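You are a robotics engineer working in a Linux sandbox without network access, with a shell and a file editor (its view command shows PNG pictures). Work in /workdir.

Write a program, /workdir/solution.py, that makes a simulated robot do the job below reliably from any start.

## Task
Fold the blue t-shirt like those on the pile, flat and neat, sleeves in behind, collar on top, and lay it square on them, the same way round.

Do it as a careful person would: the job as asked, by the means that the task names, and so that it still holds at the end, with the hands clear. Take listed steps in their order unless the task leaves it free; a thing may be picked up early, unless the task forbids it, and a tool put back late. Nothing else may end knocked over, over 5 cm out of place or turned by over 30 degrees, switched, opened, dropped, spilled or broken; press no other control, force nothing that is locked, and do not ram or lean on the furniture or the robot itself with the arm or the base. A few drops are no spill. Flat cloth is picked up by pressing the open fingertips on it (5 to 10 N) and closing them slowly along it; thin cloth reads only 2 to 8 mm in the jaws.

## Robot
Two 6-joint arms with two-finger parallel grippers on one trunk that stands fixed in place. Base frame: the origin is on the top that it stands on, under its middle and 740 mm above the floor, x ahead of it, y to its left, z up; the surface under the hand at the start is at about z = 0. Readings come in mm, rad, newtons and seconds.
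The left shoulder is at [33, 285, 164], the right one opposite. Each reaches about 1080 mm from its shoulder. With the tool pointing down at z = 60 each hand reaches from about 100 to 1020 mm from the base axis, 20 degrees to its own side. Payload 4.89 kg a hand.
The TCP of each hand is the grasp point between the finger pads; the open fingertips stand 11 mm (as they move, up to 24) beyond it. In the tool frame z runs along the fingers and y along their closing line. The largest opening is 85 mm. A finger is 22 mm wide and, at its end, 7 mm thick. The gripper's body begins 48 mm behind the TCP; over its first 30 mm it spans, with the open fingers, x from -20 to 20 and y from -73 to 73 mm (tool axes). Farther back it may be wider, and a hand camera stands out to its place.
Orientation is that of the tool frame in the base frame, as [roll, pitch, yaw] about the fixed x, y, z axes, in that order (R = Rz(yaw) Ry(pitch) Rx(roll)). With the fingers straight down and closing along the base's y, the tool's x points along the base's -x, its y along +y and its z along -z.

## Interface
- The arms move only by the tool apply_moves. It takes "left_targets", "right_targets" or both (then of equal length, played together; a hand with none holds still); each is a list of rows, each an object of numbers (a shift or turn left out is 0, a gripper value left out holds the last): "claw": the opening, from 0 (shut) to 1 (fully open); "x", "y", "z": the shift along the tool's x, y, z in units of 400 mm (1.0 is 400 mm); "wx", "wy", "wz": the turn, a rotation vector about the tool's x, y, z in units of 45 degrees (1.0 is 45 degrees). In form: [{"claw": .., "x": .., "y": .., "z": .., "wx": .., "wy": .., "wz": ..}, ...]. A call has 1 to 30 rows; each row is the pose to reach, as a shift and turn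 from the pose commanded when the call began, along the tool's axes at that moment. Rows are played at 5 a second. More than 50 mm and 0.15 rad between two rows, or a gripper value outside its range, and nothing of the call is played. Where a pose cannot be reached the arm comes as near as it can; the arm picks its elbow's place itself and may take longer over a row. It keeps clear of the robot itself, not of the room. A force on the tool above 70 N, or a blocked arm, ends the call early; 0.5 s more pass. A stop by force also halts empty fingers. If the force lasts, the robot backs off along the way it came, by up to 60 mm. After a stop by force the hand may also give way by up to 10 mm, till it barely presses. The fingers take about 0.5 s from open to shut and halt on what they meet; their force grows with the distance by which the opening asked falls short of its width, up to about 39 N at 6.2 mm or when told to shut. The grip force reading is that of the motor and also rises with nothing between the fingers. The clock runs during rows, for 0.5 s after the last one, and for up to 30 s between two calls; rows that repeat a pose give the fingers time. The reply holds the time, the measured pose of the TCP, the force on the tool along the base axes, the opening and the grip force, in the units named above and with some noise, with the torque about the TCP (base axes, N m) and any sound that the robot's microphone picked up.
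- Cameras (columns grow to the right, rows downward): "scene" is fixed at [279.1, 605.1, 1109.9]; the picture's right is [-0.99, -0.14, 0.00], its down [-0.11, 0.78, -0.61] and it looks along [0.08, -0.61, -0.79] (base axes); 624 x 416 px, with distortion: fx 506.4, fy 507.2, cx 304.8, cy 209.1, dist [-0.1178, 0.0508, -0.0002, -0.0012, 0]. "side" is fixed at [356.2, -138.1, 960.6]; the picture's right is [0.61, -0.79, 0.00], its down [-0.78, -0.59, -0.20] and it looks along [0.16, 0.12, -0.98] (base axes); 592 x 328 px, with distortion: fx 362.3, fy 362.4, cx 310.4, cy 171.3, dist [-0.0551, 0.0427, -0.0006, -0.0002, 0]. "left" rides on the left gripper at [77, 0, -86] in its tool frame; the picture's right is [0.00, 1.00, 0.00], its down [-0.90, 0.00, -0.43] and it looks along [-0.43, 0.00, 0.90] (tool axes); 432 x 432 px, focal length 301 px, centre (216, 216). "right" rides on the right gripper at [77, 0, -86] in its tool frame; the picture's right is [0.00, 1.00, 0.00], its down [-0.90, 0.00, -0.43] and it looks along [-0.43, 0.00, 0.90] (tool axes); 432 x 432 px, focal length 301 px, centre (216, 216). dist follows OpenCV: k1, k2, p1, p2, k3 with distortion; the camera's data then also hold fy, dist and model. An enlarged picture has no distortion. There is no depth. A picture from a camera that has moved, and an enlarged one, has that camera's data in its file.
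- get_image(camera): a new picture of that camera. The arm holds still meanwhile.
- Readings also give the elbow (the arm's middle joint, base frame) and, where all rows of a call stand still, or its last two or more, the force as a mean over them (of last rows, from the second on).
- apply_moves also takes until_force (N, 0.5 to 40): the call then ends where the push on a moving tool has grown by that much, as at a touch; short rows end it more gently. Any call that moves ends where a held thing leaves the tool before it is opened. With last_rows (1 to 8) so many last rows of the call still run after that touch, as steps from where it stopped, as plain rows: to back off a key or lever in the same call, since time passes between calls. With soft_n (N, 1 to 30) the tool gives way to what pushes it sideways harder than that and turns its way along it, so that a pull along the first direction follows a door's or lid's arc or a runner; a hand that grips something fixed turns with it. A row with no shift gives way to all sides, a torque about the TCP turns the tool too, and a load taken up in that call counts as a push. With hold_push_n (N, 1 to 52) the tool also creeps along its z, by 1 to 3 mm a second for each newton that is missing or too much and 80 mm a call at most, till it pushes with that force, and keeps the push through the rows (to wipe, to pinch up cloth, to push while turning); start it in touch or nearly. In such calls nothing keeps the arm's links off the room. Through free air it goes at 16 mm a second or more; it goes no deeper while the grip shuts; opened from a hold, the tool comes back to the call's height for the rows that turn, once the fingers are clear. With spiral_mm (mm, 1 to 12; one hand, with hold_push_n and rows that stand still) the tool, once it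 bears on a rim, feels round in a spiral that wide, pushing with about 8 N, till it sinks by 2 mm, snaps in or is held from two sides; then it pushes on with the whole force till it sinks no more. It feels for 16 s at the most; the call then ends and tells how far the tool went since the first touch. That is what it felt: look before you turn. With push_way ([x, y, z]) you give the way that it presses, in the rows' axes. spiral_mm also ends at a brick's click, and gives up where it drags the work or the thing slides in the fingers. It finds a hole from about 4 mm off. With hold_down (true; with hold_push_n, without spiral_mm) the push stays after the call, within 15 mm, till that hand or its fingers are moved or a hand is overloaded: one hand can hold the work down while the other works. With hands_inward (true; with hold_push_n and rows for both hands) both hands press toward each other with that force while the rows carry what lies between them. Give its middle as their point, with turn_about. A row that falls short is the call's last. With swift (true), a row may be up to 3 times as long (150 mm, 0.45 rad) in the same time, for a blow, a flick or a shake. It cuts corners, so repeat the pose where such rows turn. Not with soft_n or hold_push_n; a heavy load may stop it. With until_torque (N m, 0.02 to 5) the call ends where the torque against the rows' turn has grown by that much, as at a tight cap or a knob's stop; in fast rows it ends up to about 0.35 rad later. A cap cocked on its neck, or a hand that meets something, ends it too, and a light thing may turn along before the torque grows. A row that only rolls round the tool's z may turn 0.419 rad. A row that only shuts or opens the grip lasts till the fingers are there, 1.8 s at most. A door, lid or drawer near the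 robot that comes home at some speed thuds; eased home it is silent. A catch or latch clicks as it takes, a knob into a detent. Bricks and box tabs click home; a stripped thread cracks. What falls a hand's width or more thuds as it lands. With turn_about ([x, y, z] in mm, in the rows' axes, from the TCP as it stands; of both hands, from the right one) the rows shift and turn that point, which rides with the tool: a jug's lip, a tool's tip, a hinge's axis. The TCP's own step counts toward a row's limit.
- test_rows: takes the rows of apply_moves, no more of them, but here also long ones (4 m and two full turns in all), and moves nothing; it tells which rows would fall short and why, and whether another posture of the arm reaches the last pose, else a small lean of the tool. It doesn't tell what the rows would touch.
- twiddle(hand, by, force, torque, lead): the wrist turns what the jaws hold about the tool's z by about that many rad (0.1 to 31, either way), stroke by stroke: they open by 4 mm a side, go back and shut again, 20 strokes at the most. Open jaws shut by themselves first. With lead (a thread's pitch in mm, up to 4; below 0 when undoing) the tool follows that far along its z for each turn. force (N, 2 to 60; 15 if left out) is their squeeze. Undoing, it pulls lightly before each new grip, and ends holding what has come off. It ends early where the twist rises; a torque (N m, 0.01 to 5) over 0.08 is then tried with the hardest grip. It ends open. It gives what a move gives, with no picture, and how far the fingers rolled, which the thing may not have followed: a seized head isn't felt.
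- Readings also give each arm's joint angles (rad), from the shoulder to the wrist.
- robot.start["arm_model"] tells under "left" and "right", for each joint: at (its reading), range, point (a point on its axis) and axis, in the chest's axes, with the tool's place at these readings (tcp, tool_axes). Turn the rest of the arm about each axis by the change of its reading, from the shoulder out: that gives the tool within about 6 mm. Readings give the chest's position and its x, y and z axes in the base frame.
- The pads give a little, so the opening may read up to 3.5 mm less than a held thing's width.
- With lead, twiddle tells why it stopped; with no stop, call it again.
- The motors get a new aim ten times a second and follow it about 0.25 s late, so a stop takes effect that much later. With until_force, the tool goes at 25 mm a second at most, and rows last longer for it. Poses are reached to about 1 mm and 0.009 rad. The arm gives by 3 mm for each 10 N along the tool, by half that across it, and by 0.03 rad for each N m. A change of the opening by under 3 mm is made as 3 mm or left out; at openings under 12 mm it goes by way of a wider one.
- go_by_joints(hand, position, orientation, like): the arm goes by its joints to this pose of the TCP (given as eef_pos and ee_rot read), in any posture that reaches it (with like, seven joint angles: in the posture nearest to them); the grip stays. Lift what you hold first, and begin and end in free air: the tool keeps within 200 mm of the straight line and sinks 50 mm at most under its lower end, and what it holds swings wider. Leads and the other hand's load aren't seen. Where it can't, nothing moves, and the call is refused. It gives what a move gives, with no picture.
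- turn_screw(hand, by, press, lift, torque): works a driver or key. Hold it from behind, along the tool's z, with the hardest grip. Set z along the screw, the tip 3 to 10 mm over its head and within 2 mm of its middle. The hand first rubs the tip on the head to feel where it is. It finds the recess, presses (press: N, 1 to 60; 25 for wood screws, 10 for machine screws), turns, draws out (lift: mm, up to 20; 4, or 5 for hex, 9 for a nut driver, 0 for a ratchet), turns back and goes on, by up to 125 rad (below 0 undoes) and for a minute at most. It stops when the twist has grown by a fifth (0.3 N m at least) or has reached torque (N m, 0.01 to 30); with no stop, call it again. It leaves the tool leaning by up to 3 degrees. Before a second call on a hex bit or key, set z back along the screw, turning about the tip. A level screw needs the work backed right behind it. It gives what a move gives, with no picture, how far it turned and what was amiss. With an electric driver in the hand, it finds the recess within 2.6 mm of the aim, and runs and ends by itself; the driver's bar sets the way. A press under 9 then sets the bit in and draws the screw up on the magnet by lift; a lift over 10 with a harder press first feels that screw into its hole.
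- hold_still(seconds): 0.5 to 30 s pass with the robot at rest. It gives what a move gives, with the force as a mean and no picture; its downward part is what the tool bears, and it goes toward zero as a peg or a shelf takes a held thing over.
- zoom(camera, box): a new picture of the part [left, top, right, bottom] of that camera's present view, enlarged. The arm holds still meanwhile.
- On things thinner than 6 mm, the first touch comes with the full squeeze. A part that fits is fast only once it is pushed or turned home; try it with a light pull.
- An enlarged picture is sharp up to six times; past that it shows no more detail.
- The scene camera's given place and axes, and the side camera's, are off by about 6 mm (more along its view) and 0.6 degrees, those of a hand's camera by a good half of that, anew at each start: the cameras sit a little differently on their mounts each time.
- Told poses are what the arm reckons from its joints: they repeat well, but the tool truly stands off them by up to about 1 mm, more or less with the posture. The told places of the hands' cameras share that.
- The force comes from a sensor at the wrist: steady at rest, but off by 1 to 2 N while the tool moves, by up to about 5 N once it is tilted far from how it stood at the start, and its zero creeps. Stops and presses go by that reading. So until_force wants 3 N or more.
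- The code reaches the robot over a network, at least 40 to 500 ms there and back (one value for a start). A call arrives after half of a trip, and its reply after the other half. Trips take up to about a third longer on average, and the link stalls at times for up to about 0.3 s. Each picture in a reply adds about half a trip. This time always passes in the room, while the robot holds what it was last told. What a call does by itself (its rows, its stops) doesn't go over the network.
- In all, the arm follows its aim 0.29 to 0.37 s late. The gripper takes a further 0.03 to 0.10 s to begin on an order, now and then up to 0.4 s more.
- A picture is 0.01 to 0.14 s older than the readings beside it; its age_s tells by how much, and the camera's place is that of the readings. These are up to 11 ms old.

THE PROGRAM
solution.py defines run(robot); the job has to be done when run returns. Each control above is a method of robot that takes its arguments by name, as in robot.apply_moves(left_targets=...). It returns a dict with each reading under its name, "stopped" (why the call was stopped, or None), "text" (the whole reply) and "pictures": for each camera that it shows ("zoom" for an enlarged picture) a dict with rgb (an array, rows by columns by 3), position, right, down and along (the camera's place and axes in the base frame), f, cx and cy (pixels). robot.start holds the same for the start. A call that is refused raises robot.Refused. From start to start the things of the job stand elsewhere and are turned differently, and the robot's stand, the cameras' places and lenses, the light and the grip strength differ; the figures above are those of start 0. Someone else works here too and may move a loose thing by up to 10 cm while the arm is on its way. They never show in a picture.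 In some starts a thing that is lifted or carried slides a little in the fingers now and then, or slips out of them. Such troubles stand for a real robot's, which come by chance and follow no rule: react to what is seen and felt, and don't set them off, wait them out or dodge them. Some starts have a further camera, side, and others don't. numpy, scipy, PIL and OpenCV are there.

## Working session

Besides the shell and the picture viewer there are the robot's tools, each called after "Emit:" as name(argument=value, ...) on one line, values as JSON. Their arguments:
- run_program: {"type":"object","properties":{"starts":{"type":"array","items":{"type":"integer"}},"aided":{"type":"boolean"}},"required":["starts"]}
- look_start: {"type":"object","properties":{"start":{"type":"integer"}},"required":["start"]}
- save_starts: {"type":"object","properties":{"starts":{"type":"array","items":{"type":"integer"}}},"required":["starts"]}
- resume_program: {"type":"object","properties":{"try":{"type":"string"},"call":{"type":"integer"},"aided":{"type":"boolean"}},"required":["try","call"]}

Start 0 reads:
t: 0.0
left_eef_pos: [593.8, 175.4, 254.5]
left_ee_rot: [3.14, 0.0, 3.14]
left_ft_force: [0.0, 0.0, 0.0]
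left_ft_torque: [0.0, 0.0, 0.0]
left_opening: 85.0
left_grip_force: 0.1
left_joint angles: [0.201, 0.209, 0.0, 1.574, 1.785, 1.573, 0.199]
left_elbow: [145.0, 395.1, 579.9]
right_eef_pos: [659.7, -255.5, 272.5]
right_ee_rot: [-3.142, 0.0, 3.141]
right_ft_force: [0.0, 0.0, 0.0]
right_ft_torque: [0.0, 0.0, 0.0]
right_opening: 85.0
right_grip_force: 0.1
right_joint angles: [0.051, 0.284, 0.0, 1.433, 1.717, 1.571, 0.051]
right_elbow: [178.8, -406.9, 572.1]
chest position: [0.1, 0.1, 164.1]
chest axes: [[1.0, -0.0002, 0.0], [0.0002, 1.0, 0.0], [0.0, 0.0, 1.0]]
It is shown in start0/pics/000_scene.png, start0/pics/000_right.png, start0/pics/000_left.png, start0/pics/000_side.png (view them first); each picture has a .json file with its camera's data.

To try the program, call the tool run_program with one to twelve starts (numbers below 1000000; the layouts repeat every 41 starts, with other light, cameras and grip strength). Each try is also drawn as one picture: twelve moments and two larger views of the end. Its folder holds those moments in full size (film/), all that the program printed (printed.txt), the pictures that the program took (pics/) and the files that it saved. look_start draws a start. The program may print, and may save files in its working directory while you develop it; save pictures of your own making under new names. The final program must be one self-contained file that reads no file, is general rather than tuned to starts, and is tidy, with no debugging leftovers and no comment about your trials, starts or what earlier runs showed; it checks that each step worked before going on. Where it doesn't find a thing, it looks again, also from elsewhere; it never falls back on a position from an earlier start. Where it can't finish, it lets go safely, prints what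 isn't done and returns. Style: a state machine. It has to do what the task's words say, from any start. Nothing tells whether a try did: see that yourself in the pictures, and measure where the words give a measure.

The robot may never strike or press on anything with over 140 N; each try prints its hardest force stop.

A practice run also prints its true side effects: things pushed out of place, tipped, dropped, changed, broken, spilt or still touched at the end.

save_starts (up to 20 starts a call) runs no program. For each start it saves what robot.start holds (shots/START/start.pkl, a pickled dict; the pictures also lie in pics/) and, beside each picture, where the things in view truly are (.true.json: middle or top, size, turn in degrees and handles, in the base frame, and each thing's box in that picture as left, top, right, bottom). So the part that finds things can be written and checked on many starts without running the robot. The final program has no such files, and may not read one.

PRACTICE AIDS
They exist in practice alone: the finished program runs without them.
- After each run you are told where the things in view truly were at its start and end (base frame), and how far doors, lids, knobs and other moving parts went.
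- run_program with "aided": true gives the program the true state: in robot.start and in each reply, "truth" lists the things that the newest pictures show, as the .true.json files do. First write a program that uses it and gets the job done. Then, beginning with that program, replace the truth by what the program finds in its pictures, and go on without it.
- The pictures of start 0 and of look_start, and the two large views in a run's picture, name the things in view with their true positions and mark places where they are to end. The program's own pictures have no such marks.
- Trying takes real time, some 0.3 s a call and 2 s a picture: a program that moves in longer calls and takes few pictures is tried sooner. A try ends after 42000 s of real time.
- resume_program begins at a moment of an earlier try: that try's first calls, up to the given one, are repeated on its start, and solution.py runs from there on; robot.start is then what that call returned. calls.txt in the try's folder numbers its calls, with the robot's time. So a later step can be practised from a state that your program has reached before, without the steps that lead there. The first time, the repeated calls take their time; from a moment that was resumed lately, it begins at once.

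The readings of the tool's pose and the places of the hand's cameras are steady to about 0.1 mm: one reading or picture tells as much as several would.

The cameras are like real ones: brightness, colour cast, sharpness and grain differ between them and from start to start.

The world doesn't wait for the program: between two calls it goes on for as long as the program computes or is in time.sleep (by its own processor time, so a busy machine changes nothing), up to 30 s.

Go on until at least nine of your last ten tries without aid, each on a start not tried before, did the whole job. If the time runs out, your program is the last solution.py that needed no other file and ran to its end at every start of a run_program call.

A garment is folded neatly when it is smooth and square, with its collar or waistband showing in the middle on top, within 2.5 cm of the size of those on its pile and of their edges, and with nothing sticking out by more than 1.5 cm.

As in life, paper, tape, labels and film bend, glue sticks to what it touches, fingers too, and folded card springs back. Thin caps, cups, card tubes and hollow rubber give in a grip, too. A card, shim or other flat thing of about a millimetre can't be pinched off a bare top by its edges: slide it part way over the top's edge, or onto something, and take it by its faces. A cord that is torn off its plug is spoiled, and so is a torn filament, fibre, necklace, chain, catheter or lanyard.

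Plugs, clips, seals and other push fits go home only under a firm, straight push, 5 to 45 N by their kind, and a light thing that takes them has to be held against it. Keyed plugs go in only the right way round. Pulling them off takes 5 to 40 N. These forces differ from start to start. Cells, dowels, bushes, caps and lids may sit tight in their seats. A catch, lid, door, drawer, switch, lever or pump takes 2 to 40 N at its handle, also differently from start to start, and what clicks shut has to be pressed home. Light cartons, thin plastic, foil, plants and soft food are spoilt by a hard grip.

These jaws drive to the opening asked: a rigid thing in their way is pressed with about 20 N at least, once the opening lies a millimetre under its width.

```bash
cd /workdir; ls -laR . | head -50; for f in start0/pics/*.json; do echo $f; cat $f; echo; done; nproc; free -g; python3 -V
```

```text
.:
total 16
drwxr-xr-x  4 agent agent 4096 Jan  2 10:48 .
drwxr-xr-x 22 root  root  4096 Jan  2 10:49 ..
drwxr-xr-x  2 agent agent 4096 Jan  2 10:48 pics
drwxr-xr-x  3 agent agent 4096 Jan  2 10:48 start0

./pics:
total 8
drwxr-xr-x 2 agent agent 4096 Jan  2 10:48 .
drwxr-xr-x 4 agent agent 4096 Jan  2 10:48 ..

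./start0:
total 12
drwxr-xr-x 3 agent agent 4096 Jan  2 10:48 .
drwxr-xr-x 4 agent agent 4096 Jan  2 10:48 ..
drwxr-xr-x 2 agent agent 4096 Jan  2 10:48 pics

./start0/pics:
total 1032
drwxr-xr-x 2 agent agent   4096 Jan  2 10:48 .
drwxr-xr-x 3 agent agent   4096 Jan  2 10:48 ..
-rw-r--r-- 1 agent agent    192 Jan  1  1970 000_left.json
-rw-r--r-- 1 agent agent 245488 Jan  1  1970 000_left.png
-rw-r--r-- 1 agent agent    193 Jan  1  1970 000_right.json
-rw-r--r-- 1 agent agent 164695 Jan  1  1970 000_right.png
-rw-r--r-- 1 agent agent    277 Jan  1  1970 000_scene.json
-rw-r--r-- 1 agent agent 332433 Jan  1  1970 000_scene.png
-rw-r--r-- 1 agent agent    276 Jan  1  1970 000_side.json
-rw-r--r-- 1 agent agent 281911 Jan  1  1970 000_side.png
start0/pics/000_left.json
{"position": [517.2, 176.3, 340.8], "right": [0.0004, 1.0, 0.0026], "down": [0.9021, -0.0015, 0.4315], "along": [0.4315, 0.0022, -0.9021], "f": 301.0, "cx": 216.0, "cy": 216.0, "age_s": 0.119}
start0/pics/000_right.json
{"position": [582.5, -254.4, 359.0], "right": [-0.0002, 1.0, 0.0006], "down": [0.9023, -0.0001, 0.4312], "along": [0.4312, 0.0006, -0.9023], "f": 301.0, "cx": 216.0, "cy": 216.0, "age_s": 0.11}
start0/pics/000_scene.json
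{"position": [279.1, 605.1, 1109.9], "right": [-0.9904, -0.1379, 0.0], "down": [-0.1088, 0.7812, -0.6147], "along": [0.0848, -0.6089, -0.7887], "f": 506.4, "cx": 304.8, "cy": 209.1, "fy": 507.2, "dist": [-0.1178, 0.0508, -0.0002, -0.0012, 0], "model": "radial", "age_s": 0.106}
start0/pics/000_side.json
{"position": [356.2, -138.1, 960.6], "right": [0.6075, -0.7943, 0.0], "down": [-0.7778, -0.5949, -0.2031], "along": [0.1613, 0.1234, -0.9792], "f": 362.3, "cx": 310.4, "cy": 171.3, "fy": 362.4, "dist": [-0.0551, 0.0427, -0.0006, -0.0002, 0], "model": "radial", "age_s": 0.115}
2
               total        used        free      shared  buff/cache   available
Mem:               3           0           3           0           0           3
Swap:              0           0           0
Python 3.13.15
```

View /workdir/start0/pics/000_scene.png

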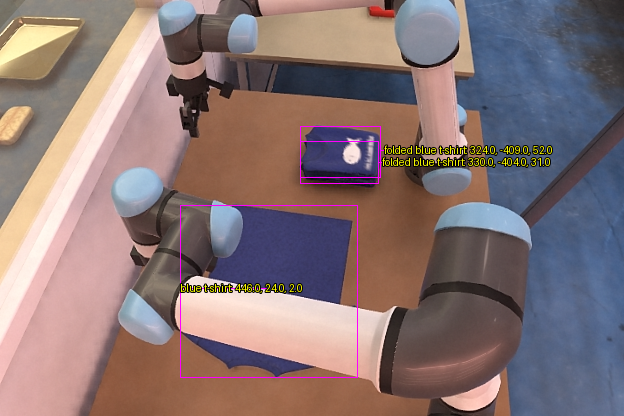

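View /workdir/start0/pics/000_side.png

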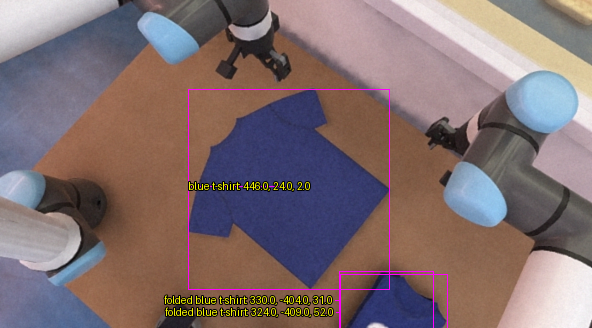

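View /workdir/start0/pics/000_left.png

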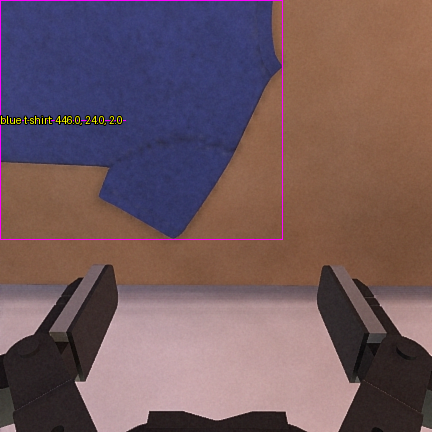

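View /workdir/start0/pics/000_right.png

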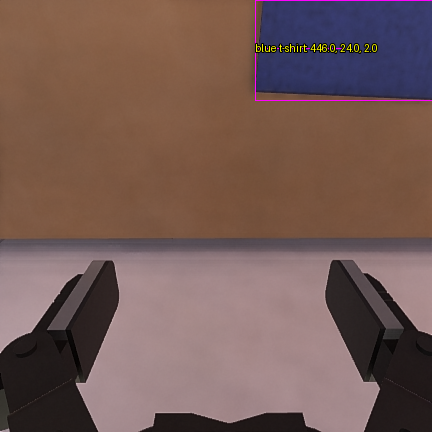

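Emit:
save_starts(starts=[0,1,2,3,4,5,6,7,8,9,10,11,12,13,14,15,16,17,18,19])

```text
shots/0: start.pkl, pics/000_scene.true.json, pics/000_right.true.json, pics/000_left.true.json, pics/000_side.true.json
shots/1: start.pkl, pics/000_scene.true.json, pics/000_right.true.json, pics/000_left.true.json, pics/000_side.true.json
shots/2: start.pkl, pics/000_scene.true.json, pics/000_right.true.json, pics/000_left.true.json, pics/000_side.true.json
shots/3: start.pkl, pics/000_scene.true.json, pics/000_right.true.json, pics/000_left.true.json, pics/000_side.true.json
shots/4: start.pkl, pics/000_scene.true.json, pics/000_right.true.json, pics/000_left.true.json, pics/000_side.true.json
shots/5: start.pkl, pics/000_scene.true.json, pics/000_right.true.json, pics/000_left.true.json, pics/000_side.true.json
shots/6: start.pkl, pics/000_scene.true.json, pics/000_right.true.json, pics/000_left.true.json, pics/000_side.true.json
shots/7: start.pkl, pics/000_scene.true.json, pics/000_right.true.json, pics/000_left.true.json, pics/000_side.true.json
shots/8: start.pkl, pics/000_scene.true.json, pics/000_right.true.json, pics/000_left.true.json, pics/000_side.true.json
shots/9: start.pkl, pics/000_scene.true.json, pics/000_right.true.json, pics/000_left.true.json, pics/000_side.true.json
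shots/10: start.pkl, pics/000_scene.true.json, pics/000_right.true.json, pics/000_left.true.json, pics/000_side.true.json
shots/11: start.pkl, pics/000_scene.true.json, pics/000_right.true.json, pics/000_left.true.json, pics/000_side.true.json
shots/12: start.pkl, pics/000_scene.true.json, pics/000_right.true.json, pics/000_left.true.json, pics/000_side.true.json
shots/13: start.pkl, pics/000_scene.true.json, pics/000_right.true.json, pics/000_left.true.json, pics/000_side.true.json
shots/14: start.pkl, pics/000_scene.true.json, pics/000_right.true.json, pics/000_left.true.json, pics/000_side.true.json
shots/15: start.pkl, pics/000_scene.true.json, pics/000_right.true.json, pics/000_left.true.json, pics/000_side.true.json
shots/16: start.pkl, pics/000_scene.true.json, pics/000_right.true.json, pics/000_left.true.json, pics/000_side.true.json
shots/17: start.pkl, pics/000_scene.true.json, pics/000_right.true.json, pics/000_left.true.json, pics/000_side.true.json
shots/18: start.pkl, pics/000_scene.true.json, pics/000_right.true.json, pics/000_left.true.json, pics/000_side.true.json
shots/19: start.pkl, pics/000_scene.true.json, pics/000_right.true.json, pics/000_left.true.json, pics/000_side.true.json
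```

```bash
cd /workdir; ls -R shots/0; cat shots/0/pics/000_scene.true.json; echo; python3 -c "
import pickle
d=pickle.load(open('shots/0/start.pkl','rb'))
for k,v in d.items():
    if k=='pictures':
        for c,p in v.items(): print(c,{a:(b if a!='rgb' else b.shape) for a,b in p.items()})
    else: print(k,repr(v))
"; pip list 2>/dev/null
```

```text
shots/0:
pics
start.pkl

shots/0/pics:
000_left.json
000_left.png
000_left.true.json
000_right.json
000_right.png
000_right.true.json
000_scene.json
000_scene.png
000_scene.true.json
000_side.json
000_side.png
000_side.true.json
{"time_s": 0.0, "things": [{"name": "blue t-shirt", "centre": [446.0, 24.0, 2.0], "corners": [[703.0, 128.0, 3.0], [199.0, 149.0, 3.0], [270.0, -200.0, 2.0], [603.0, -214.0, 2.0]], "top_z": 8.0, "own_corners": [[603.0, -214.0, 2.0], [270.0, -200.0, 2.0], [199.0, 149.0, 3.0], [703.0, 128.0, 3.0]], "lies_open": 1.0, "neck": [455.0, 227.0, 2.0], "box": [180, 205, 357, 377]}, {"name": "folded blue t-shirt", "centre": [324.0, -409.0, 52.0], "size": [189.0, 229.0, 21.0], "yaw": -92.0, "tilt": 0, "foot_top_z": [42.0, 62.0], "box": [300, 126, 380, 177]}, {"name": "folded blue t-shirt", "centre": [330.0, -404.0, 31.0], "size": [189.0, 229.0, 21.0], "yaw": -90.0, "tilt": 0, "foot_top_z": [18.0, 43.0], "box": [300, 141, 378, 183]}]}
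stopped None
text 't: 0.0\nleft_eef_pos: [593.8, 175.4, 254.5]\nleft_ee_rot: [3.14, 0.0, 3.14]\nleft_ft_force: [0.0, 0.0, 0.0]\nleft_ft_torque: [0.0, 0.0, 0.0]\nleft_opening: 85.0\nleft_grip_force: 0.1\nleft_joint angles: [0.201, 0.209, 0.0, 1.574, 1.785, 1.573, 0.199]\nleft_elbow: [145.0, 395.1, 579.9]\nright_eef_pos: [659.7, -255.5, 272.5]\nright_ee_rot: [-3.142, 0.0, 3.141]\nright_ft_force: [0.0, 0.0, 0.0]\nright_ft_torque: [0.0, 0.0, 0.0]\nright_opening: 85.0\nright_grip_force: 0.1\nright_joint angles: [0.051, 0.284, 0.0, 1.433, 1.717, 1.571, 0.051]\nright_elbow: [178.8, -406.9, 572.1]\nchest position: [0.1, 0.1, 164.1]\nchest axes: [[1.0, -0.0002, 0.0], [0.0002, 1.0, 0.0], [0.0, 0.0, 1.0]]'
t 0.0
left_eef_pos [593.8, 175.4, 254.5]
left_ee_rot [3.14, 0.0, 3.14]
left_ft_force [0.0, 0.0, 0.0]
left_ft_torque [0.0, 0.0, 0.0]
left_opening 85.0
left_grip_force 0.1
left_joint angles [0.201, 0.209, 0.0, 1.574, 1.785, 1.573, 0.199]
left_elbow [145.0, 395.1, 579.9]
right_eef_pos [659.7, -255.5, 272.5]
right_ee_rot [-3.142, 0.0, 3.141]
right_ft_force [0.0, 0.0, 0.0]
right_ft_torque [0.0, 0.0, 0.0]
right_opening 85.0
right_grip_force 0.1
right_joint angles [0.051, 0.284, 0.0, 1.433, 1.717, 1.571, 0.051]
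right_elbow [178.8, -406.9, 572.1]
chest position [0.1, 0.1, 164.1]
chest axes [[1.0, -0.0002, 0.0], [0.0002, 1.0, 0.0], [0.0, 0.0, 1.0]]
scene {'position': array([ 279.1,  605.1, 1109.9]), 'right': array([-0.9904, -0.1379,  0.    ]), 'down': array([-0.1088,  0.7812, -0.6147]), 'along': array([ 0.0848, -0.6089, -0.7887]), 'f': 506.4, 'cx': 304.8, 'cy': 209.1, 'fy': 507.2, 'dist': array([-0.1178,  0.0508, -0.0002, -0.0012,  0.    ]), 'model': 'radial', 'age_s': 0.106, 'rgb': (416, 624, 3)}
right {'position': array([ 582.5, -254.4,  359. ]), 'right': array([-2.e-04,  1.e+00,  6.e-04]), 'down': array([ 9.023e-01, -1.000e-04,  4.312e-01]), 'along': array([ 4.312e-01,  6.000e-04, -9.023e-01]), 'f': 301.0, 'cx': 216.0, 'cy': 216.0, 'age_s': 0.11, 'rgb': (432, 432, 3)}
left {'position': array([517.2, 176.3, 340.8]), 'right': array([4.0e-04, 1.0e+00, 2.6e-03]), 'down': array([ 0.9021, -0.0015,  0.4315]), 'along': array([ 0.4315,  0.0022, -0.9021]), 'f': 301.0, 'cx': 216.0, 'cy': 216.0, 'age_s': 0.119, 'rgb': (432, 432, 3)}
side {'position': array([ 356.2, -138.1,  960.6]), 'right': array([ 0.6075, -0.7943,  0.    ]), 'down': array([-0.7778, -0.5949, -0.2031]), 'along': array([ 0.1613,  0.1234, -0.9792]), 'f': 362.3, 'cx': 310.4, 'cy': 171.3, 'fy': 362.4, 'dist': array([-0.0551,  0.0427, -0.0006, -0.0002,  0.    ]), 'model': 'radial', 'age_s': 0.115, 'rgb': (328, 592, 3)}
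arm_model {'left': {'at': [0.20019, 0.20996, 0.0, 1.57464, 1.78495, 1.57272, 0.19914], 'range': [[-2.96706, 2.96706], [-1.65806, 1.95477], [0.0, 0.0], [0.03491, 2.86234], [-1.15192, 4.76475], [-2.96706, 2.96706], [-3.05433, 3.05433]], 'point': [[60.0, 420.0, 0.0], [32.6, 284.8, 0.0], [32.6, 284.8, 0.0], [145.4, 395.5, 415.7], [520.8, 319.4, 332.5], [495.6, 194.9, 332.5], [593.7, 175.2, 232.6]], 'axis': [[0.0, 0.0, -1.0], [0.1989, 0.98, 0.0], [0.0, 0.0, 0.0], [0.1989, 0.98, 0.0], [-0.1989, -0.98, 0.0], [0.98, -0.1989, 0.0005], [-0.0009, -0.0018, 1.0]], 'slides': [False, False, False, False, False, False, False], 'tcp': [593.8, 175.4, 90.6], 'tool_axes': [[-1.0, 0.001, -0.0009], [0.001, 1.0, 0.0018], [0.0009, 0.0018, -1.0]]}, 'right': {'at': [0.05079, 0.28449, 0.0, 1.43309, 1.7181, 1.57062, 0.05131], 'range': [[-2.96706, 2.96706], [-1.65806, 1.95477], [0.0, 0.0], [0.03491, 2.86234], [-1.15192, 4.76475], [-2.96706, 2.96706], [-3.05433, 3.05433]], 'point': [[60.0, -420.0, 0.0], [53.0, -282.2, 0.0], [53.0, -282.2, 0.0], [178.8, -407.0, 407.9], [566.1, -387.3, 350.6], [559.6, -260.4, 350.6], [659.6, -255.3, 250.6]], 'axis': [[0.0, 0.0, 1.0], [-0.0507, 0.9987, 0.0], [0.0, 0.0, 0.0], [-0.0507, 0.9987, 0.0], [0.0507, -0.9987, 0.0], [-0.9987, -0.0507, -0.0005], [0.0005, 0.0001, -1.0]], 'slides': [False, False, False, False, False, False, False], 'tcp': [659.6, -255.3, 108.6], 'tool_axes': [[-1.0, 0.0006, -0.0005], [0.0006, 1.0, 0.0001], [0.0005, 0.0001, -1.0]]}}
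```

```bash
cd /workdir; mkdir -p tmp; cat > tools_montage.py <<'E'
import sys, numpy as np
from PIL import Image, ImageDraw
def montage(files, out, cols=4, w=480, labels=None):
    ims=[]
    for i,f in enumerate(files):
        im = f if isinstance(f, Image.Image) else (Image.fromarray(f) if isinstance(f,np.ndarray) else Image.open(f))
        im=im.convert('RGB'); im=im.resize((w,int(im.height*w/im.width)), Image.LANCZOS)
        d=ImageDraw.Draw(im); d.text((3,3), str(labels[i]) if labels else (f if isinstance(f,str) else str(i)), fill=(255,255,0))
        ims.append(im)
    h=max(i.height for i in ims); rows=(len(ims)+cols-1)//cols
    M=Image.new('RGB',(cols*w,rows*h))
    for i,im in enumerate(ims): M.paste(im,((i%cols)*w,(i//cols)*h))
    M.save(out)
if __name__=='__main__':
    montage(sys.argv[4:], sys.argv[1], int(sys.argv[2]), int(sys.argv[3]))
E
python3 tools_montage.py tmp/m1.png 4 480 $(for i in $(seq 0 19); do echo shots/$i/pics/000_scene.png; done)
python3 tools_montage.py tmp/m2.png 4 480 $(for i in $(seq 0 19); do echo shots/$i/pics/000_side.png; done)
python3 - <<'E'
import json,pickle,numpy as np
for i in range(20):
    d=pickle.load(open(f'shots/{i}/start.pkl','rb'))
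    th={}
    for c in d['pictures']:
        for t in json.load(open(f'shots/{i}/pics/000_{c}.true.json'))['things']:
            t.pop('box',None); th[(t['name'],tuple(t['centre']))]=t
    print('==',i,d['left_eef_pos'],d['right_eef_pos'],d['chest position'],d['arm_model']['left']['point'][0],d['arm_model']['right']['point'][0])
    for t in th.values(): print('   ',t)
E
```

```text
== 0 [593.8, 175.4, 254.5] [659.7, -255.5, 272.5] [0.1, 0.1, 164.1] [60.0, 420.0, 0.0] [60.0, -420.0, 0.0]
    {'name': 'blue t-shirt', 'centre': [446.0, 24.0, 2.0], 'corners': [[703.0, 128.0, 3.0], [199.0, 149.0, 3.0], [270.0, -200.0, 2.0], [603.0, -214.0, 2.0]], 'top_z': 8.0, 'own_corners': [[603.0, -214.0, 2.0], [270.0, -200.0, 2.0], [199.0, 149.0, 3.0], [703.0, 128.0, 3.0]], 'lies_open': 1.0, 'neck': [455.0, 227.0, 2.0]}
    {'name': 'folded blue t-shirt', 'centre': [324.0, -409.0, 52.0], 'size': [189.0, 229.0, 21.0], 'yaw': -92.0, 'tilt': 0, 'foot_top_z': [42.0, 62.0]}
    {'name': 'folded blue t-shirt', 'centre': [330.0, -404.0, 31.0], 'size': [189.0, 229.0, 21.0], 'yaw': -90.0, 'tilt': 0, 'foot_top_z': [18.0, 43.0]}
== 1 [539.6, 153.9, 301.1] [588.1, -271.9, 342.4] [-0.1, 0.3, 164.0] [60.0, 420.0, 0.0] [60.0, -420.0, 0.0]
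    {'name': 'blue t-shirt', 'centre': [395.0, 40.0, 2.0], 'corners': [[601.0, -157.0, 2.0], [622.0, 200.0, 3.0], [126.0, 106.0, 3.0], [274.0, -218.0, 2.0]], 'top_z': 8.0, 'own_corners': [[601.0, -157.0, 2.0], [274.0, -218.0, 2.0], [126.0, 106.0, 3.0], [622.0, 200.0, 3.0]], 'lies_open': 1.0, 'neck': [357.0, 239.0, 2.0]}
    {'name': 'folded blue t-shirt', 'centre': [410.0, -403.0, 52.0], 'size': [189.0, 229.0, 21.0], 'yaw': -118.0, 'tilt': 0, 'foot_top_z': [42.0, 62.0]}
    {'name': 'folded blue t-shirt', 'centre': [415.0, -397.0, 31.0], 'size': [189.0, 229.0, 21.0], 'yaw': -117.0, 'tilt': 0, 'foot_top_z': [18.0, 43.0]}
    {'name': 'folded blue t-shirt', 'centre': [407.0, -400.0, 10.0], 'size': [189.0, 229.0, 21.0], 'yaw': -120.0, 'tilt': 0, 'foot_top_z': [-2.0, 22.0]}
== 2 [549.6, 112.7, 271.6] [553.3, -379.4, 336.5] [-0.1, -0.1, 163.9] [60.0, 420.0, 0.0] [60.0, -420.0, 0.0]
    {'name': 'blue t-shirt', 'centre': [387.0, -20.0, 2.0], 'corners': [[590.0, -221.0, 2.0], [617.0, 135.0, 3.0], [119.0, 51.0, 3.0], [261.0, -276.0, 2.0]], 'top_z': 8.0, 'own_corners': [[590.0, -221.0, 2.0], [261.0, -276.0, 2.0], [119.0, 51.0, 3.0], [617.0, 135.0, 3.0]], 'lies_open': 1.0, 'neck': [353.0, 180.0, 2.0]}
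    {'name': 'folded blue t-shirt', 'centre': [296.0, -460.0, 52.0], 'size': [189.0, 229.0, 21.0], 'yaw': -114.0, 'tilt': 0, 'foot_top_z': [42.0, 62.0]}
    {'name': 'folded blue t-shirt', 'centre': [301.0, -456.0, 31.0], 'size': [189.0, 229.0, 21.0], 'yaw': -112.0, 'tilt': 0, 'foot_top_z': [18.0, 43.0]}
    {'name': 'folded blue t-shirt', 'centre': [294.0, -458.0, 10.0], 'size': [189.0, 229.0, 21.0], 'yaw': -115.0, 'tilt': 0, 'foot_top_z': [-2.0, 22.0]}
== 3 [526.9, 192.5, 267.6] [498.4, -256.4, 339.6] [0.1, -0.1, 163.9] [60.0, 420.0, 0.0] [60.0, -420.0, 0.0]
    {'name': 'blue t-shirt', 'centre': [374.0, 54.0, 2.0], 'corners': [[584.0, -139.0, 2.0], [598.0, 218.0, 3.0], [103.0, 115.0, 3.0], [258.0, -207.0, 2.0]], 'top_z': 8.0, 'own_corners': [[584.0, -139.0, 2.0], [258.0, -207.0, 2.0], [103.0, 115.0, 3.0], [598.0, 218.0, 3.0]], 'lies_open': 1.0, 'neck': [333.0, 252.0, 2.0]}
    {'name': 'folded blue t-shirt', 'centre': [400.0, -419.0, 52.0], 'size': [189.0, 229.0, 21.0], 'yaw': -120.0, 'tilt': 0, 'foot_top_z': [42.0, 62.0]}
    {'name': 'folded blue t-shirt', 'centre': [405.0, -414.0, 31.0], 'size': [189.0, 229.0, 21.0], 'yaw': -119.0, 'tilt': 0, 'foot_top_z': [18.0, 43.0]}
    {'name': 'folded blue t-shirt', 'centre': [397.0, -417.0, 10.0], 'size': [189.0, 229.0, 21.0], 'yaw': -122.0, 'tilt': 0, 'foot_top_z': [-2.0, 22.0]}
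== 4 [579.5, 199.3, 268.3] [595.9, -252.7, 245.8] [0.0, 0.2, 164.2] [60.0, 420.0, 0.0] [60.0, -420.0, 0.0]
    {'name': 'blue t-shirt', 'centre': [369.0, 22.0, 2.0], 'corners': [[631.0, 112.0, 3.0], [129.0, 161.0, 3.0], [180.0, -192.0, 2.0], [512.0, -225.0, 2.0]], 'top_z': 8.0, 'own_corners': [[512.0, -225.0, 2.0], [180.0, -192.0, 2.0], [129.0, 161.0, 3.0], [631.0, 112.0, 3.0]], 'lies_open': 1.0, 'neck': [388.0, 224.0, 2.0]}
    {'name': 'folded blue t-shirt', 'centre': [387.0, -455.0, 52.0], 'size': [189.0, 229.0, 21.0], 'yaw': -105.0, 'tilt': 0, 'foot_top_z': [42.0, 62.0]}
    {'name': 'folded blue t-shirt', 'centre': [393.0, -456.0, 31.0], 'size': [189.0, 229.0, 21.0], 'yaw': -104.0, 'tilt': 0, 'foot_top_z': [18.0, 43.0]}
    {'name': 'folded blue t-shirt', 'centre': [386.0, -459.0, 10.0], 'size': [189.0, 229.0, 21.0], 'yaw': -106.0, 'tilt': 0, 'foot_top_z': [-2.0, 22.0]}
== 5 [533.0, 174.4, 293.2] [539.4, -346.7, 291.8] [0.2, -0.0, 164.0] [60.0, 420.0, 0.0] [60.0, -420.0, 0.0]
    {'name': 'blue t-shirt', 'centre': [412.0, 0.0, 2.0], 'corners': [[584.0, -227.0, 2.0], [661.0, 121.0, 3.0], [157.0, 108.0, 3.0], [251.0, -236.0, 2.0]], 'top_z': 8.0, 'own_corners': [[584.0, -227.0, 2.0], [251.0, -236.0, 2.0], [157.0, 108.0, 3.0], [661.0, 121.0, 3.0]], 'lies_open': 1.0, 'neck': [407.0, 203.0, 2.0]}
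    {'name': 'folded blue t-shirt', 'centre': [344.0, -485.0, 52.0], 'size': [189.0, 229.0, 21.0], 'yaw': -77.0, 'tilt': 0, 'foot_top_z': [42.0, 62.0]}
    {'name': 'folded blue t-shirt', 'centre': [349.0, -475.0, 31.0], 'size': [189.0, 229.0, 21.0], 'yaw': -75.0, 'tilt': 0, 'foot_top_z': [18.0, 43.0]}
    {'name': 'folded blue t-shirt', 'centre': [346.0, -481.0, 10.0], 'size': [189.0, 229.0, 21.0], 'yaw': -78.0, 'tilt': 0, 'foot_top_z': [-2.0, 22.0]}
== 6 [683.4, 328.3, 272.9] [537.5, -266.9, 336.7] [-0.1, 0.1, 164.1] [60.0, 420.0, 0.0] [60.0, -420.0, 0.0]
    {'name': 'blue t-shirt', 'centre': [396.0, 38.0, 2.0], 'corners': [[662.0, 115.0, 3.0], [163.0, 189.0, 3.0], [197.0, -167.0, 2.0], [527.0, -215.0, 2.0]], 'top_z': 8.0, 'own_corners': [[527.0, -215.0, 2.0], [197.0, -167.0, 2.0], [163.0, 189.0, 3.0], [662.0, 115.0, 3.0]], 'lies_open': 1.0, 'neck': [426.0, 239.0, 2.0]}
    {'name': 'folded blue t-shirt', 'centre': [413.0, -399.0, 52.0], 'size': [189.0, 229.0, 21.0], 'yaw': -59.0, 'tilt': 0, 'foot_top_z': [42.0, 62.0]}
    {'name': 'folded blue t-shirt', 'centre': [414.0, -396.0, 31.0], 'size': [189.0, 229.0, 21.0], 'yaw': -58.0, 'tilt': 0, 'foot_top_z': [18.0, 43.0]}
    {'name': 'folded blue t-shirt', 'centre': [413.0, -404.0, 10.0], 'size': [189.0, 229.0, 21.0], 'yaw': -61.0, 'tilt': 0, 'foot_top_z': [-2.0, 22.0]}
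== 7 [671.7, 335.6, 248.8] [489.9, -274.9, 262.8] [-0.2, 0.0, 164.0] [60.0, 420.0, 0.0] [60.0, -420.0, 0.0]
    {'name': 'blue t-shirt', 'centre': [322.0, 30.0, 2.0], 'corners': [[376.0, -250.0, 2.0], [599.0, 28.0, 3.0], [141.0, 240.0, 3.0], [74.0, -111.0, 2.0]], 'top_z': 8.0, 'own_corners': [[376.0, -250.0, 2.0], [74.0, -111.0, 2.0], [141.0, 240.0, 3.0], [599.0, 28.0, 3.0]], 'lies_open': 1.0, 'neck': [407.0, 214.0, 2.0]}
== 8 [590.6, 208.2, 249.8] [679.4, -295.5, 268.4] [-0.1, -0.0, 164.0] [60.0, 420.0, 0.0] [60.0, -420.0, 0.0]
    {'name': 'blue t-shirt', 'centre': [420.0, 51.0, 2.0], 'corners': [[685.0, 131.0, 3.0], [185.0, 199.0, 3.0], [224.0, -156.0, 2.0], [554.0, -201.0, 2.0]], 'top_z': 8.0, 'own_corners': [[554.0, -201.0, 2.0], [224.0, -156.0, 2.0], [185.0, 199.0, 3.0], [685.0, 131.0, 3.0]], 'lies_open': 1.0, 'neck': [447.0, 252.0, 2.0]}
    {'name': 'folded blue t-shirt', 'centre': [353.0, -406.0, 52.0], 'size': [189.0, 229.0, 21.0], 'yaw': -108.0, 'tilt': 0, 'foot_top_z': [42.0, 62.0]}
    {'name': 'folded blue t-shirt', 'centre': [358.0, -406.0, 31.0], 'size': [189.0, 229.0, 21.0], 'yaw': -107.0, 'tilt': 0, 'foot_top_z': [18.0, 43.0]}
    {'name': 'folded blue t-shirt', 'centre': [351.0, -408.0, 10.0], 'size': [189.0, 229.0, 21.0], 'yaw': -109.0, 'tilt': 0, 'foot_top_z': [-2.0, 22.0]}
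== 9 [528.3, 187.5, 294.8] [527.2, -193.2, 243.8] [-0.0, 0.0, 163.9] [60.0, 420.0, 0.0] [60.0, -420.0, 0.0]
    {'name': 'blue t-shirt', 'centre': [421.0, 31.0, 2.0], 'corners': [[593.0, -197.0, 2.0], [671.0, 152.0, 3.0], [166.0, 140.0, 3.0], [260.0, -204.0, 2.0]], 'top_z': 8.0, 'own_corners': [[593.0, -197.0, 2.0], [260.0, -204.0, 2.0], [166.0, 140.0, 3.0], [671.0, 152.0, 3.0]], 'lies_open': 1.0, 'neck': [416.0, 234.0, 2.0]}
    {'name': 'folded blue t-shirt', 'centre': [379.0, -385.0, 52.0], 'size': [189.0, 229.0, 21.0], 'yaw': -108.0, 'tilt': 0, 'foot_top_z': [42.0, 62.0]}
    {'name': 'folded blue t-shirt', 'centre': [384.0, -384.0, 31.0], 'size': [189.0, 229.0, 21.0], 'yaw': -107.0, 'tilt': 0, 'foot_top_z': [18.0, 43.0]}
    {'name': 'folded blue t-shirt', 'centre': [377.0, -386.0, 10.0], 'size': [189.0, 229.0, 21.0], 'yaw': -109.0, 'tilt': 0, 'foot_top_z': [-2.0, 22.0]}
== 10 [551.4, 102.9, 319.8] [578.2, -367.2, 310.0] [-0.1, 0.0, 163.9] [60.0, 420.0, 0.0] [60.0, -420.0, 0.0]
    {'name': 'blue t-shirt', 'centre': [435.0, 3.0, 2.0], 'corners': [[694.0, 102.0, 3.0], [191.0, 133.0, 3.0], [255.0, -218.0, 2.0], [587.0, -238.0, 2.0]], 'top_z': 8.0, 'own_corners': [[587.0, -238.0, 2.0], [255.0, -218.0, 2.0], [191.0, 133.0, 3.0], [694.0, 102.0, 3.0]], 'lies_open': 1.0, 'neck': [448.0, 205.0, 2.0]}
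    {'name': 'folded blue t-shirt', 'centre': [303.0, -422.0, 52.0], 'size': [189.0, 229.0, 21.0], 'yaw': -85.0, 'tilt': 0, 'foot_top_z': [42.0, 62.0]}
    {'name': 'folded blue t-shirt', 'centre': [310.0, -412.0, 31.0], 'size': [189.0, 229.0, 21.0], 'yaw': -84.0, 'tilt': 0, 'foot_top_z': [18.0, 43.0]}
    {'name': 'folded blue t-shirt', 'centre': [306.0, -420.0, 10.0], 'size': [189.0, 229.0, 21.0], 'yaw': -86.0, 'tilt': 0, 'foot_top_z': [-2.0, 22.0]}
== 11 [502.0, 250.7, 335.5] [654.4, -277.8, 294.6] [0.0, 0.1, 164.1] [60.0, 420.0, 0.0] [60.0, -420.0, 0.0]
    {'name': 'blue t-shirt', 'centre': [310.0, 52.0, 2.0], 'corners': [[595.0, 34.0, 2.0], [382.0, 320.0, 3.0], [62.0, -70.0, 3.0], [384.0, -223.0, 2.0]], 'top_z': 8.0, 'own_corners': [[595.0, 34.0, 2.0], [384.0, -223.0, 2.0], [62.0, -70.0, 3.0], [382.0, 320.0, 3.0]], 'lies_open': 1.0, 'neck': [154.0, 181.0, 2.0]}
    {'name': 'folded blue t-shirt', 'centre': [562.0, -311.0, 52.0], 'size': [189.0, 229.0, 21.0], 'yaw': -28.0, 'tilt': 0, 'foot_top_z': [42.0, 62.0]}
    {'name': 'folded blue t-shirt', 'centre': [560.0, -303.0, 31.0], 'size': [189.0, 229.0, 21.0], 'yaw': -27.0, 'tilt': 0, 'foot_top_z': [18.0, 43.0]}
    {'name': 'folded blue t-shirt', 'centre': [562.0, -309.0, 10.0], 'size': [189.0, 229.0, 21.0], 'yaw': -29.0, 'tilt': 0, 'foot_top_z': [-2.0, 22.0]}
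== 12 [503.3, 248.6, 274.9] [583.9, -226.5, 259.4] [0.0, -0.0, 163.9] [60.0, 420.0, 0.0] [60.0, -420.0, 0.0]
    {'name': 'blue t-shirt', 'centre': [378.0, 16.0, 2.0], 'corners': [[551.0, -210.0, 2.0], [626.0, 139.0, 3.0], [122.0, 123.0, 3.0], [219.0, -221.0, 2.0]], 'top_z': 8.0, 'own_corners': [[551.0, -210.0, 2.0], [219.0, -221.0, 2.0], [122.0, 123.0, 3.0], [626.0, 139.0, 3.0]], 'lies_open': 1.0, 'neck': [371.0, 219.0, 2.0]}
    {'name': 'folded blue t-shirt', 'centre': [345.0, -403.0, 52.0], 'size': [189.0, 229.0, 21.0], 'yaw': -77.0, 'tilt': 0, 'foot_top_z': [42.0, 62.0]}
    {'name': 'folded blue t-shirt', 'centre': [350.0, -393.0, 31.0], 'size': [189.0, 229.0, 21.0], 'yaw': -76.0, 'tilt': 0, 'foot_top_z': [18.0, 43.0]}
    {'name': 'folded blue t-shirt', 'centre': [347.0, -399.0, 10.0], 'size': [189.0, 229.0, 21.0], 'yaw': -78.0, 'tilt': 0, 'foot_top_z': [-2.0, 22.0]}
== 13 [536.3, 163.5, 300.4] [638.6, -246.9, 316.8] [-0.0, -0.0, 164.1] [60.0, 420.0, 0.0] [60.0, -420.0, 0.0]
    {'name': 'blue t-shirt', 'centre': [378.0, 52.0, 2.0], 'corners': [[573.0, -156.0, 2.0], [613.0, 199.0, 3.0], [113.0, 133.0, 3.0], [243.0, -199.0, 2.0]], 'top_z': 8.0, 'own_corners': [[573.0, -156.0, 2.0], [243.0, -199.0, 2.0], [113.0, 133.0, 3.0], [613.0, 199.0, 3.0]], 'lies_open': 1.0, 'neck': [352.0, 253.0, 2.0]}
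    {'name': 'folded blue t-shirt', 'centre': [332.0, -403.0, 52.0], 'size': [189.0, 229.0, 21.0], 'yaw': -78.0, 'tilt': 0, 'foot_top_z': [42.0, 62.0]}
    {'name': 'folded blue t-shirt', 'centre': [338.0, -393.0, 31.0], 'size': [189.0, 229.0, 21.0], 'yaw': -77.0, 'tilt': 0, 'foot_top_z': [18.0, 43.0]}
== 14 [587.8, 271.1, 273.1] [534.4, -295.1, 288.2] [0.0, 0.0, 164.1] [60.0, 420.0, 0.0] [60.0, -420.0, 0.0]
    {'name': 'blue t-shirt', 'centre': [392.0, 46.0, 2.0], 'corners': [[659.0, 120.0, 3.0], [161.0, 199.0, 3.0], [191.0, -156.0, 2.0], [520.0, -209.0, 2.0]], 'top_z': 8.0, 'own_corners': [[520.0, -209.0, 2.0], [191.0, -156.0, 2.0], [161.0, 199.0, 3.0], [659.0, 120.0, 3.0]], 'lies_open': 1.0, 'neck': [424.0, 246.0, 2.0]}
    {'name': 'folded blue t-shirt', 'centre': [357.0, -447.0, 52.0], 'size': [189.0, 229.0, 21.0], 'yaw': -107.0, 'tilt': 0, 'foot_top_z': [42.0, 62.0]}
    {'name': 'folded blue t-shirt', 'centre': [362.0, -447.0, 31.0], 'size': [189.0, 229.0, 21.0], 'yaw': -106.0, 'tilt': 0, 'foot_top_z': [18.0, 43.0]}
    {'name': 'folded blue t-shirt', 'centre': [355.0, -449.0, 10.0], 'size': [189.0, 229.0, 21.0], 'yaw': -109.0, 'tilt': 0, 'foot_top_z': [-2.0, 22.0]}
== 15 [531.3, 180.0, 325.5] [625.8, -330.9, 250.2] [-0.2, -0.0, 163.8] [60.0, 420.0, 0.0] [60.0, -420.0, 0.0]
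    {'name': 'blue t-shirt', 'centre': [307.0, 18.0, 2.0], 'corners': [[591.0, -16.0, 2.0], [393.0, 281.0, 3.0], [52.0, -90.0, 3.0], [365.0, -262.0, 2.0]], 'top_z': 8.0, 'own_corners': [[591.0, -16.0, 2.0], [365.0, -262.0, 2.0], [52.0, -90.0, 3.0], [393.0, 281.0, 3.0]], 'lies_open': 1.0, 'neck': [158.0, 155.0, 2.0]}
    {'name': 'folded blue t-shirt', 'centre': [424.0, -415.0, 52.0], 'size': [189.0, 229.0, 21.0], 'yaw': -70.0, 'tilt': 0, 'foot_top_z': [42.0, 62.0]}
    {'name': 'folded blue t-shirt', 'centre': [424.0, -408.0, 31.0], 'size': [189.0, 229.0, 21.0], 'yaw': -69.0, 'tilt': 0, 'foot_top_z': [18.0, 43.0]}
    {'name': 'folded blue t-shirt', 'centre': [420.0, -415.0, 10.0], 'size': [189.0, 229.0, 21.0], 'yaw': -72.0, 'tilt': 0, 'foot_top_z': [-2.0, 22.0]}
== 16 [593.9, 246.9, 293.7] [603.9, -295.8, 271.6] [0.0, 0.1, 163.9] [60.0, 420.0, 0.0] [60.0, -420.0, 0.0]
    {'name': 'blue t-shirt', 'centre': [369.0, 39.0, 2.0], 'corners': [[628.0, 140.0, 3.0], [124.0, 167.0, 3.0], [191.0, -183.0, 2.0], [523.0, -201.0, 2.0]], 'top_z': 8.0, 'own_corners': [[523.0, -201.0, 2.0], [191.0, -183.0, 2.0], [124.0, 167.0, 3.0], [628.0, 140.0, 3.0]], 'lies_open': 1.0, 'neck': [380.0, 242.0, 2.0]}
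    {'name': 'folded blue t-shirt', 'centre': [371.0, -436.0, 52.0], 'size': [189.0, 229.0, 21.0], 'yaw': -76.0, 'tilt': 0, 'foot_top_z': [42.0, 62.0]}
    {'name': 'folded blue t-shirt', 'centre': [377.0, -426.0, 31.0], 'size': [189.0, 229.0, 21.0], 'yaw': -75.0, 'tilt': 0, 'foot_top_z': [18.0, 43.0]}
    {'name': 'folded blue t-shirt', 'centre': [373.0, -432.0, 10.0], 'size': [189.0, 229.0, 21.0], 'yaw': -78.0, 'tilt': 0, 'foot_top_z': [-2.0, 22.0]}
== 17 [591.0, 214.4, 326.1] [496.6, -262.2, 316.5] [0.2, 0.0, 163.8] [60.0, 420.0, 0.0] [60.0, -420.0, 0.0]
    {'name': 'blue t-shirt', 'centre': [394.0, 16.0, 2.0], 'corners': [[603.0, -178.0, 2.0], [618.0, 179.0, 3.0], [124.0, 78.0, 3.0], [277.0, -244.0, 2.0]], 'top_z': 8.0, 'own_corners': [[603.0, -178.0, 2.0], [277.0, -244.0, 2.0], [124.0, 78.0, 3.0], [618.0, 179.0, 3.0]], 'lies_open': 1.0, 'neck': [353.0, 215.0, 2.0]}
    {'name': 'folded blue t-shirt', 'centre': [403.0, -443.0, 52.0], 'size': [189.0, 229.0, 21.0], 'yaw': -107.0, 'tilt': 0, 'foot_top_z': [42.0, 62.0]}
    {'name': 'folded blue t-shirt', 'centre': [409.0, -443.0, 31.0], 'size': [189.0, 229.0, 21.0], 'yaw': -106.0, 'tilt': 0, 'foot_top_z': [18.0, 43.0]}
    {'name': 'folded blue t-shirt', 'centre': [401.0, -445.0, 10.0], 'size': [189.0, 229.0, 21.0], 'yaw': -108.0, 'tilt': 0, 'foot_top_z': [-2.0, 22.0]}
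== 18 [589.2, 153.3, 247.0] [642.7, -349.4, 248.4] [-0.2, 0.1, 163.9] [60.0, 420.0, 0.0] [60.0, -420.0, 0.0]
    {'name': 'blue t-shirt', 'centre': [388.0, -28.0, 2.0], 'corners': [[648.0, 69.0, 3.0], [144.0, 104.0, 3.0], [207.0, -248.0, 2.0], [539.0, -270.0, 2.0]], 'top_z': 8.0, 'own_corners': [[539.0, -270.0, 2.0], [207.0, -248.0, 2.0], [144.0, 104.0, 3.0], [648.0, 69.0, 3.0]], 'lies_open': 1.0, 'neck': [402.0, 174.0, 2.0]}
    {'name': 'folded blue t-shirt', 'centre': [352.0, -437.0, 52.0], 'size': [189.0, 229.0, 21.0], 'yaw': -116.0, 'tilt': 0, 'foot_top_z': [42.0, 62.0]}
    {'name': 'folded blue t-shirt', 'centre': [357.0, -431.0, 31.0], 'size': [189.0, 229.0, 21.0], 'yaw': -115.0, 'tilt': 0, 'foot_top_z': [18.0, 43.0]}
    {'name': 'folded blue t-shirt', 'centre': [349.0, -434.0, 10.0], 'size': [189.0, 229.0, 21.0], 'yaw': -118.0, 'tilt': 0, 'foot_top_z': [-2.0, 22.0]}
== 19 [612.8, 226.7, 300.9] [512.9, -226.9, 258.8] [-0.3, 0.1, 163.9] [60.0, 420.0, 0.0] [60.0, -420.0, 0.0]
    {'name': 'blue t-shirt', 'centre': [349.0, -19.0, 2.0], 'corners': [[605.0, -126.0, 3.0], [262.0, 244.0, 3.0], [66.0, -54.0, 2.0], [292.0, -299.0, 2.0]], 'top_z': 8.0, 'own_corners': [[292.0, -299.0, 2.0], [66.0, -54.0, 2.0], [262.0, 244.0, 3.0], [605.0, -126.0, 3.0]], 'lies_open': 1.0, 'neck': [498.0, 119.0, 2.0]}
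```

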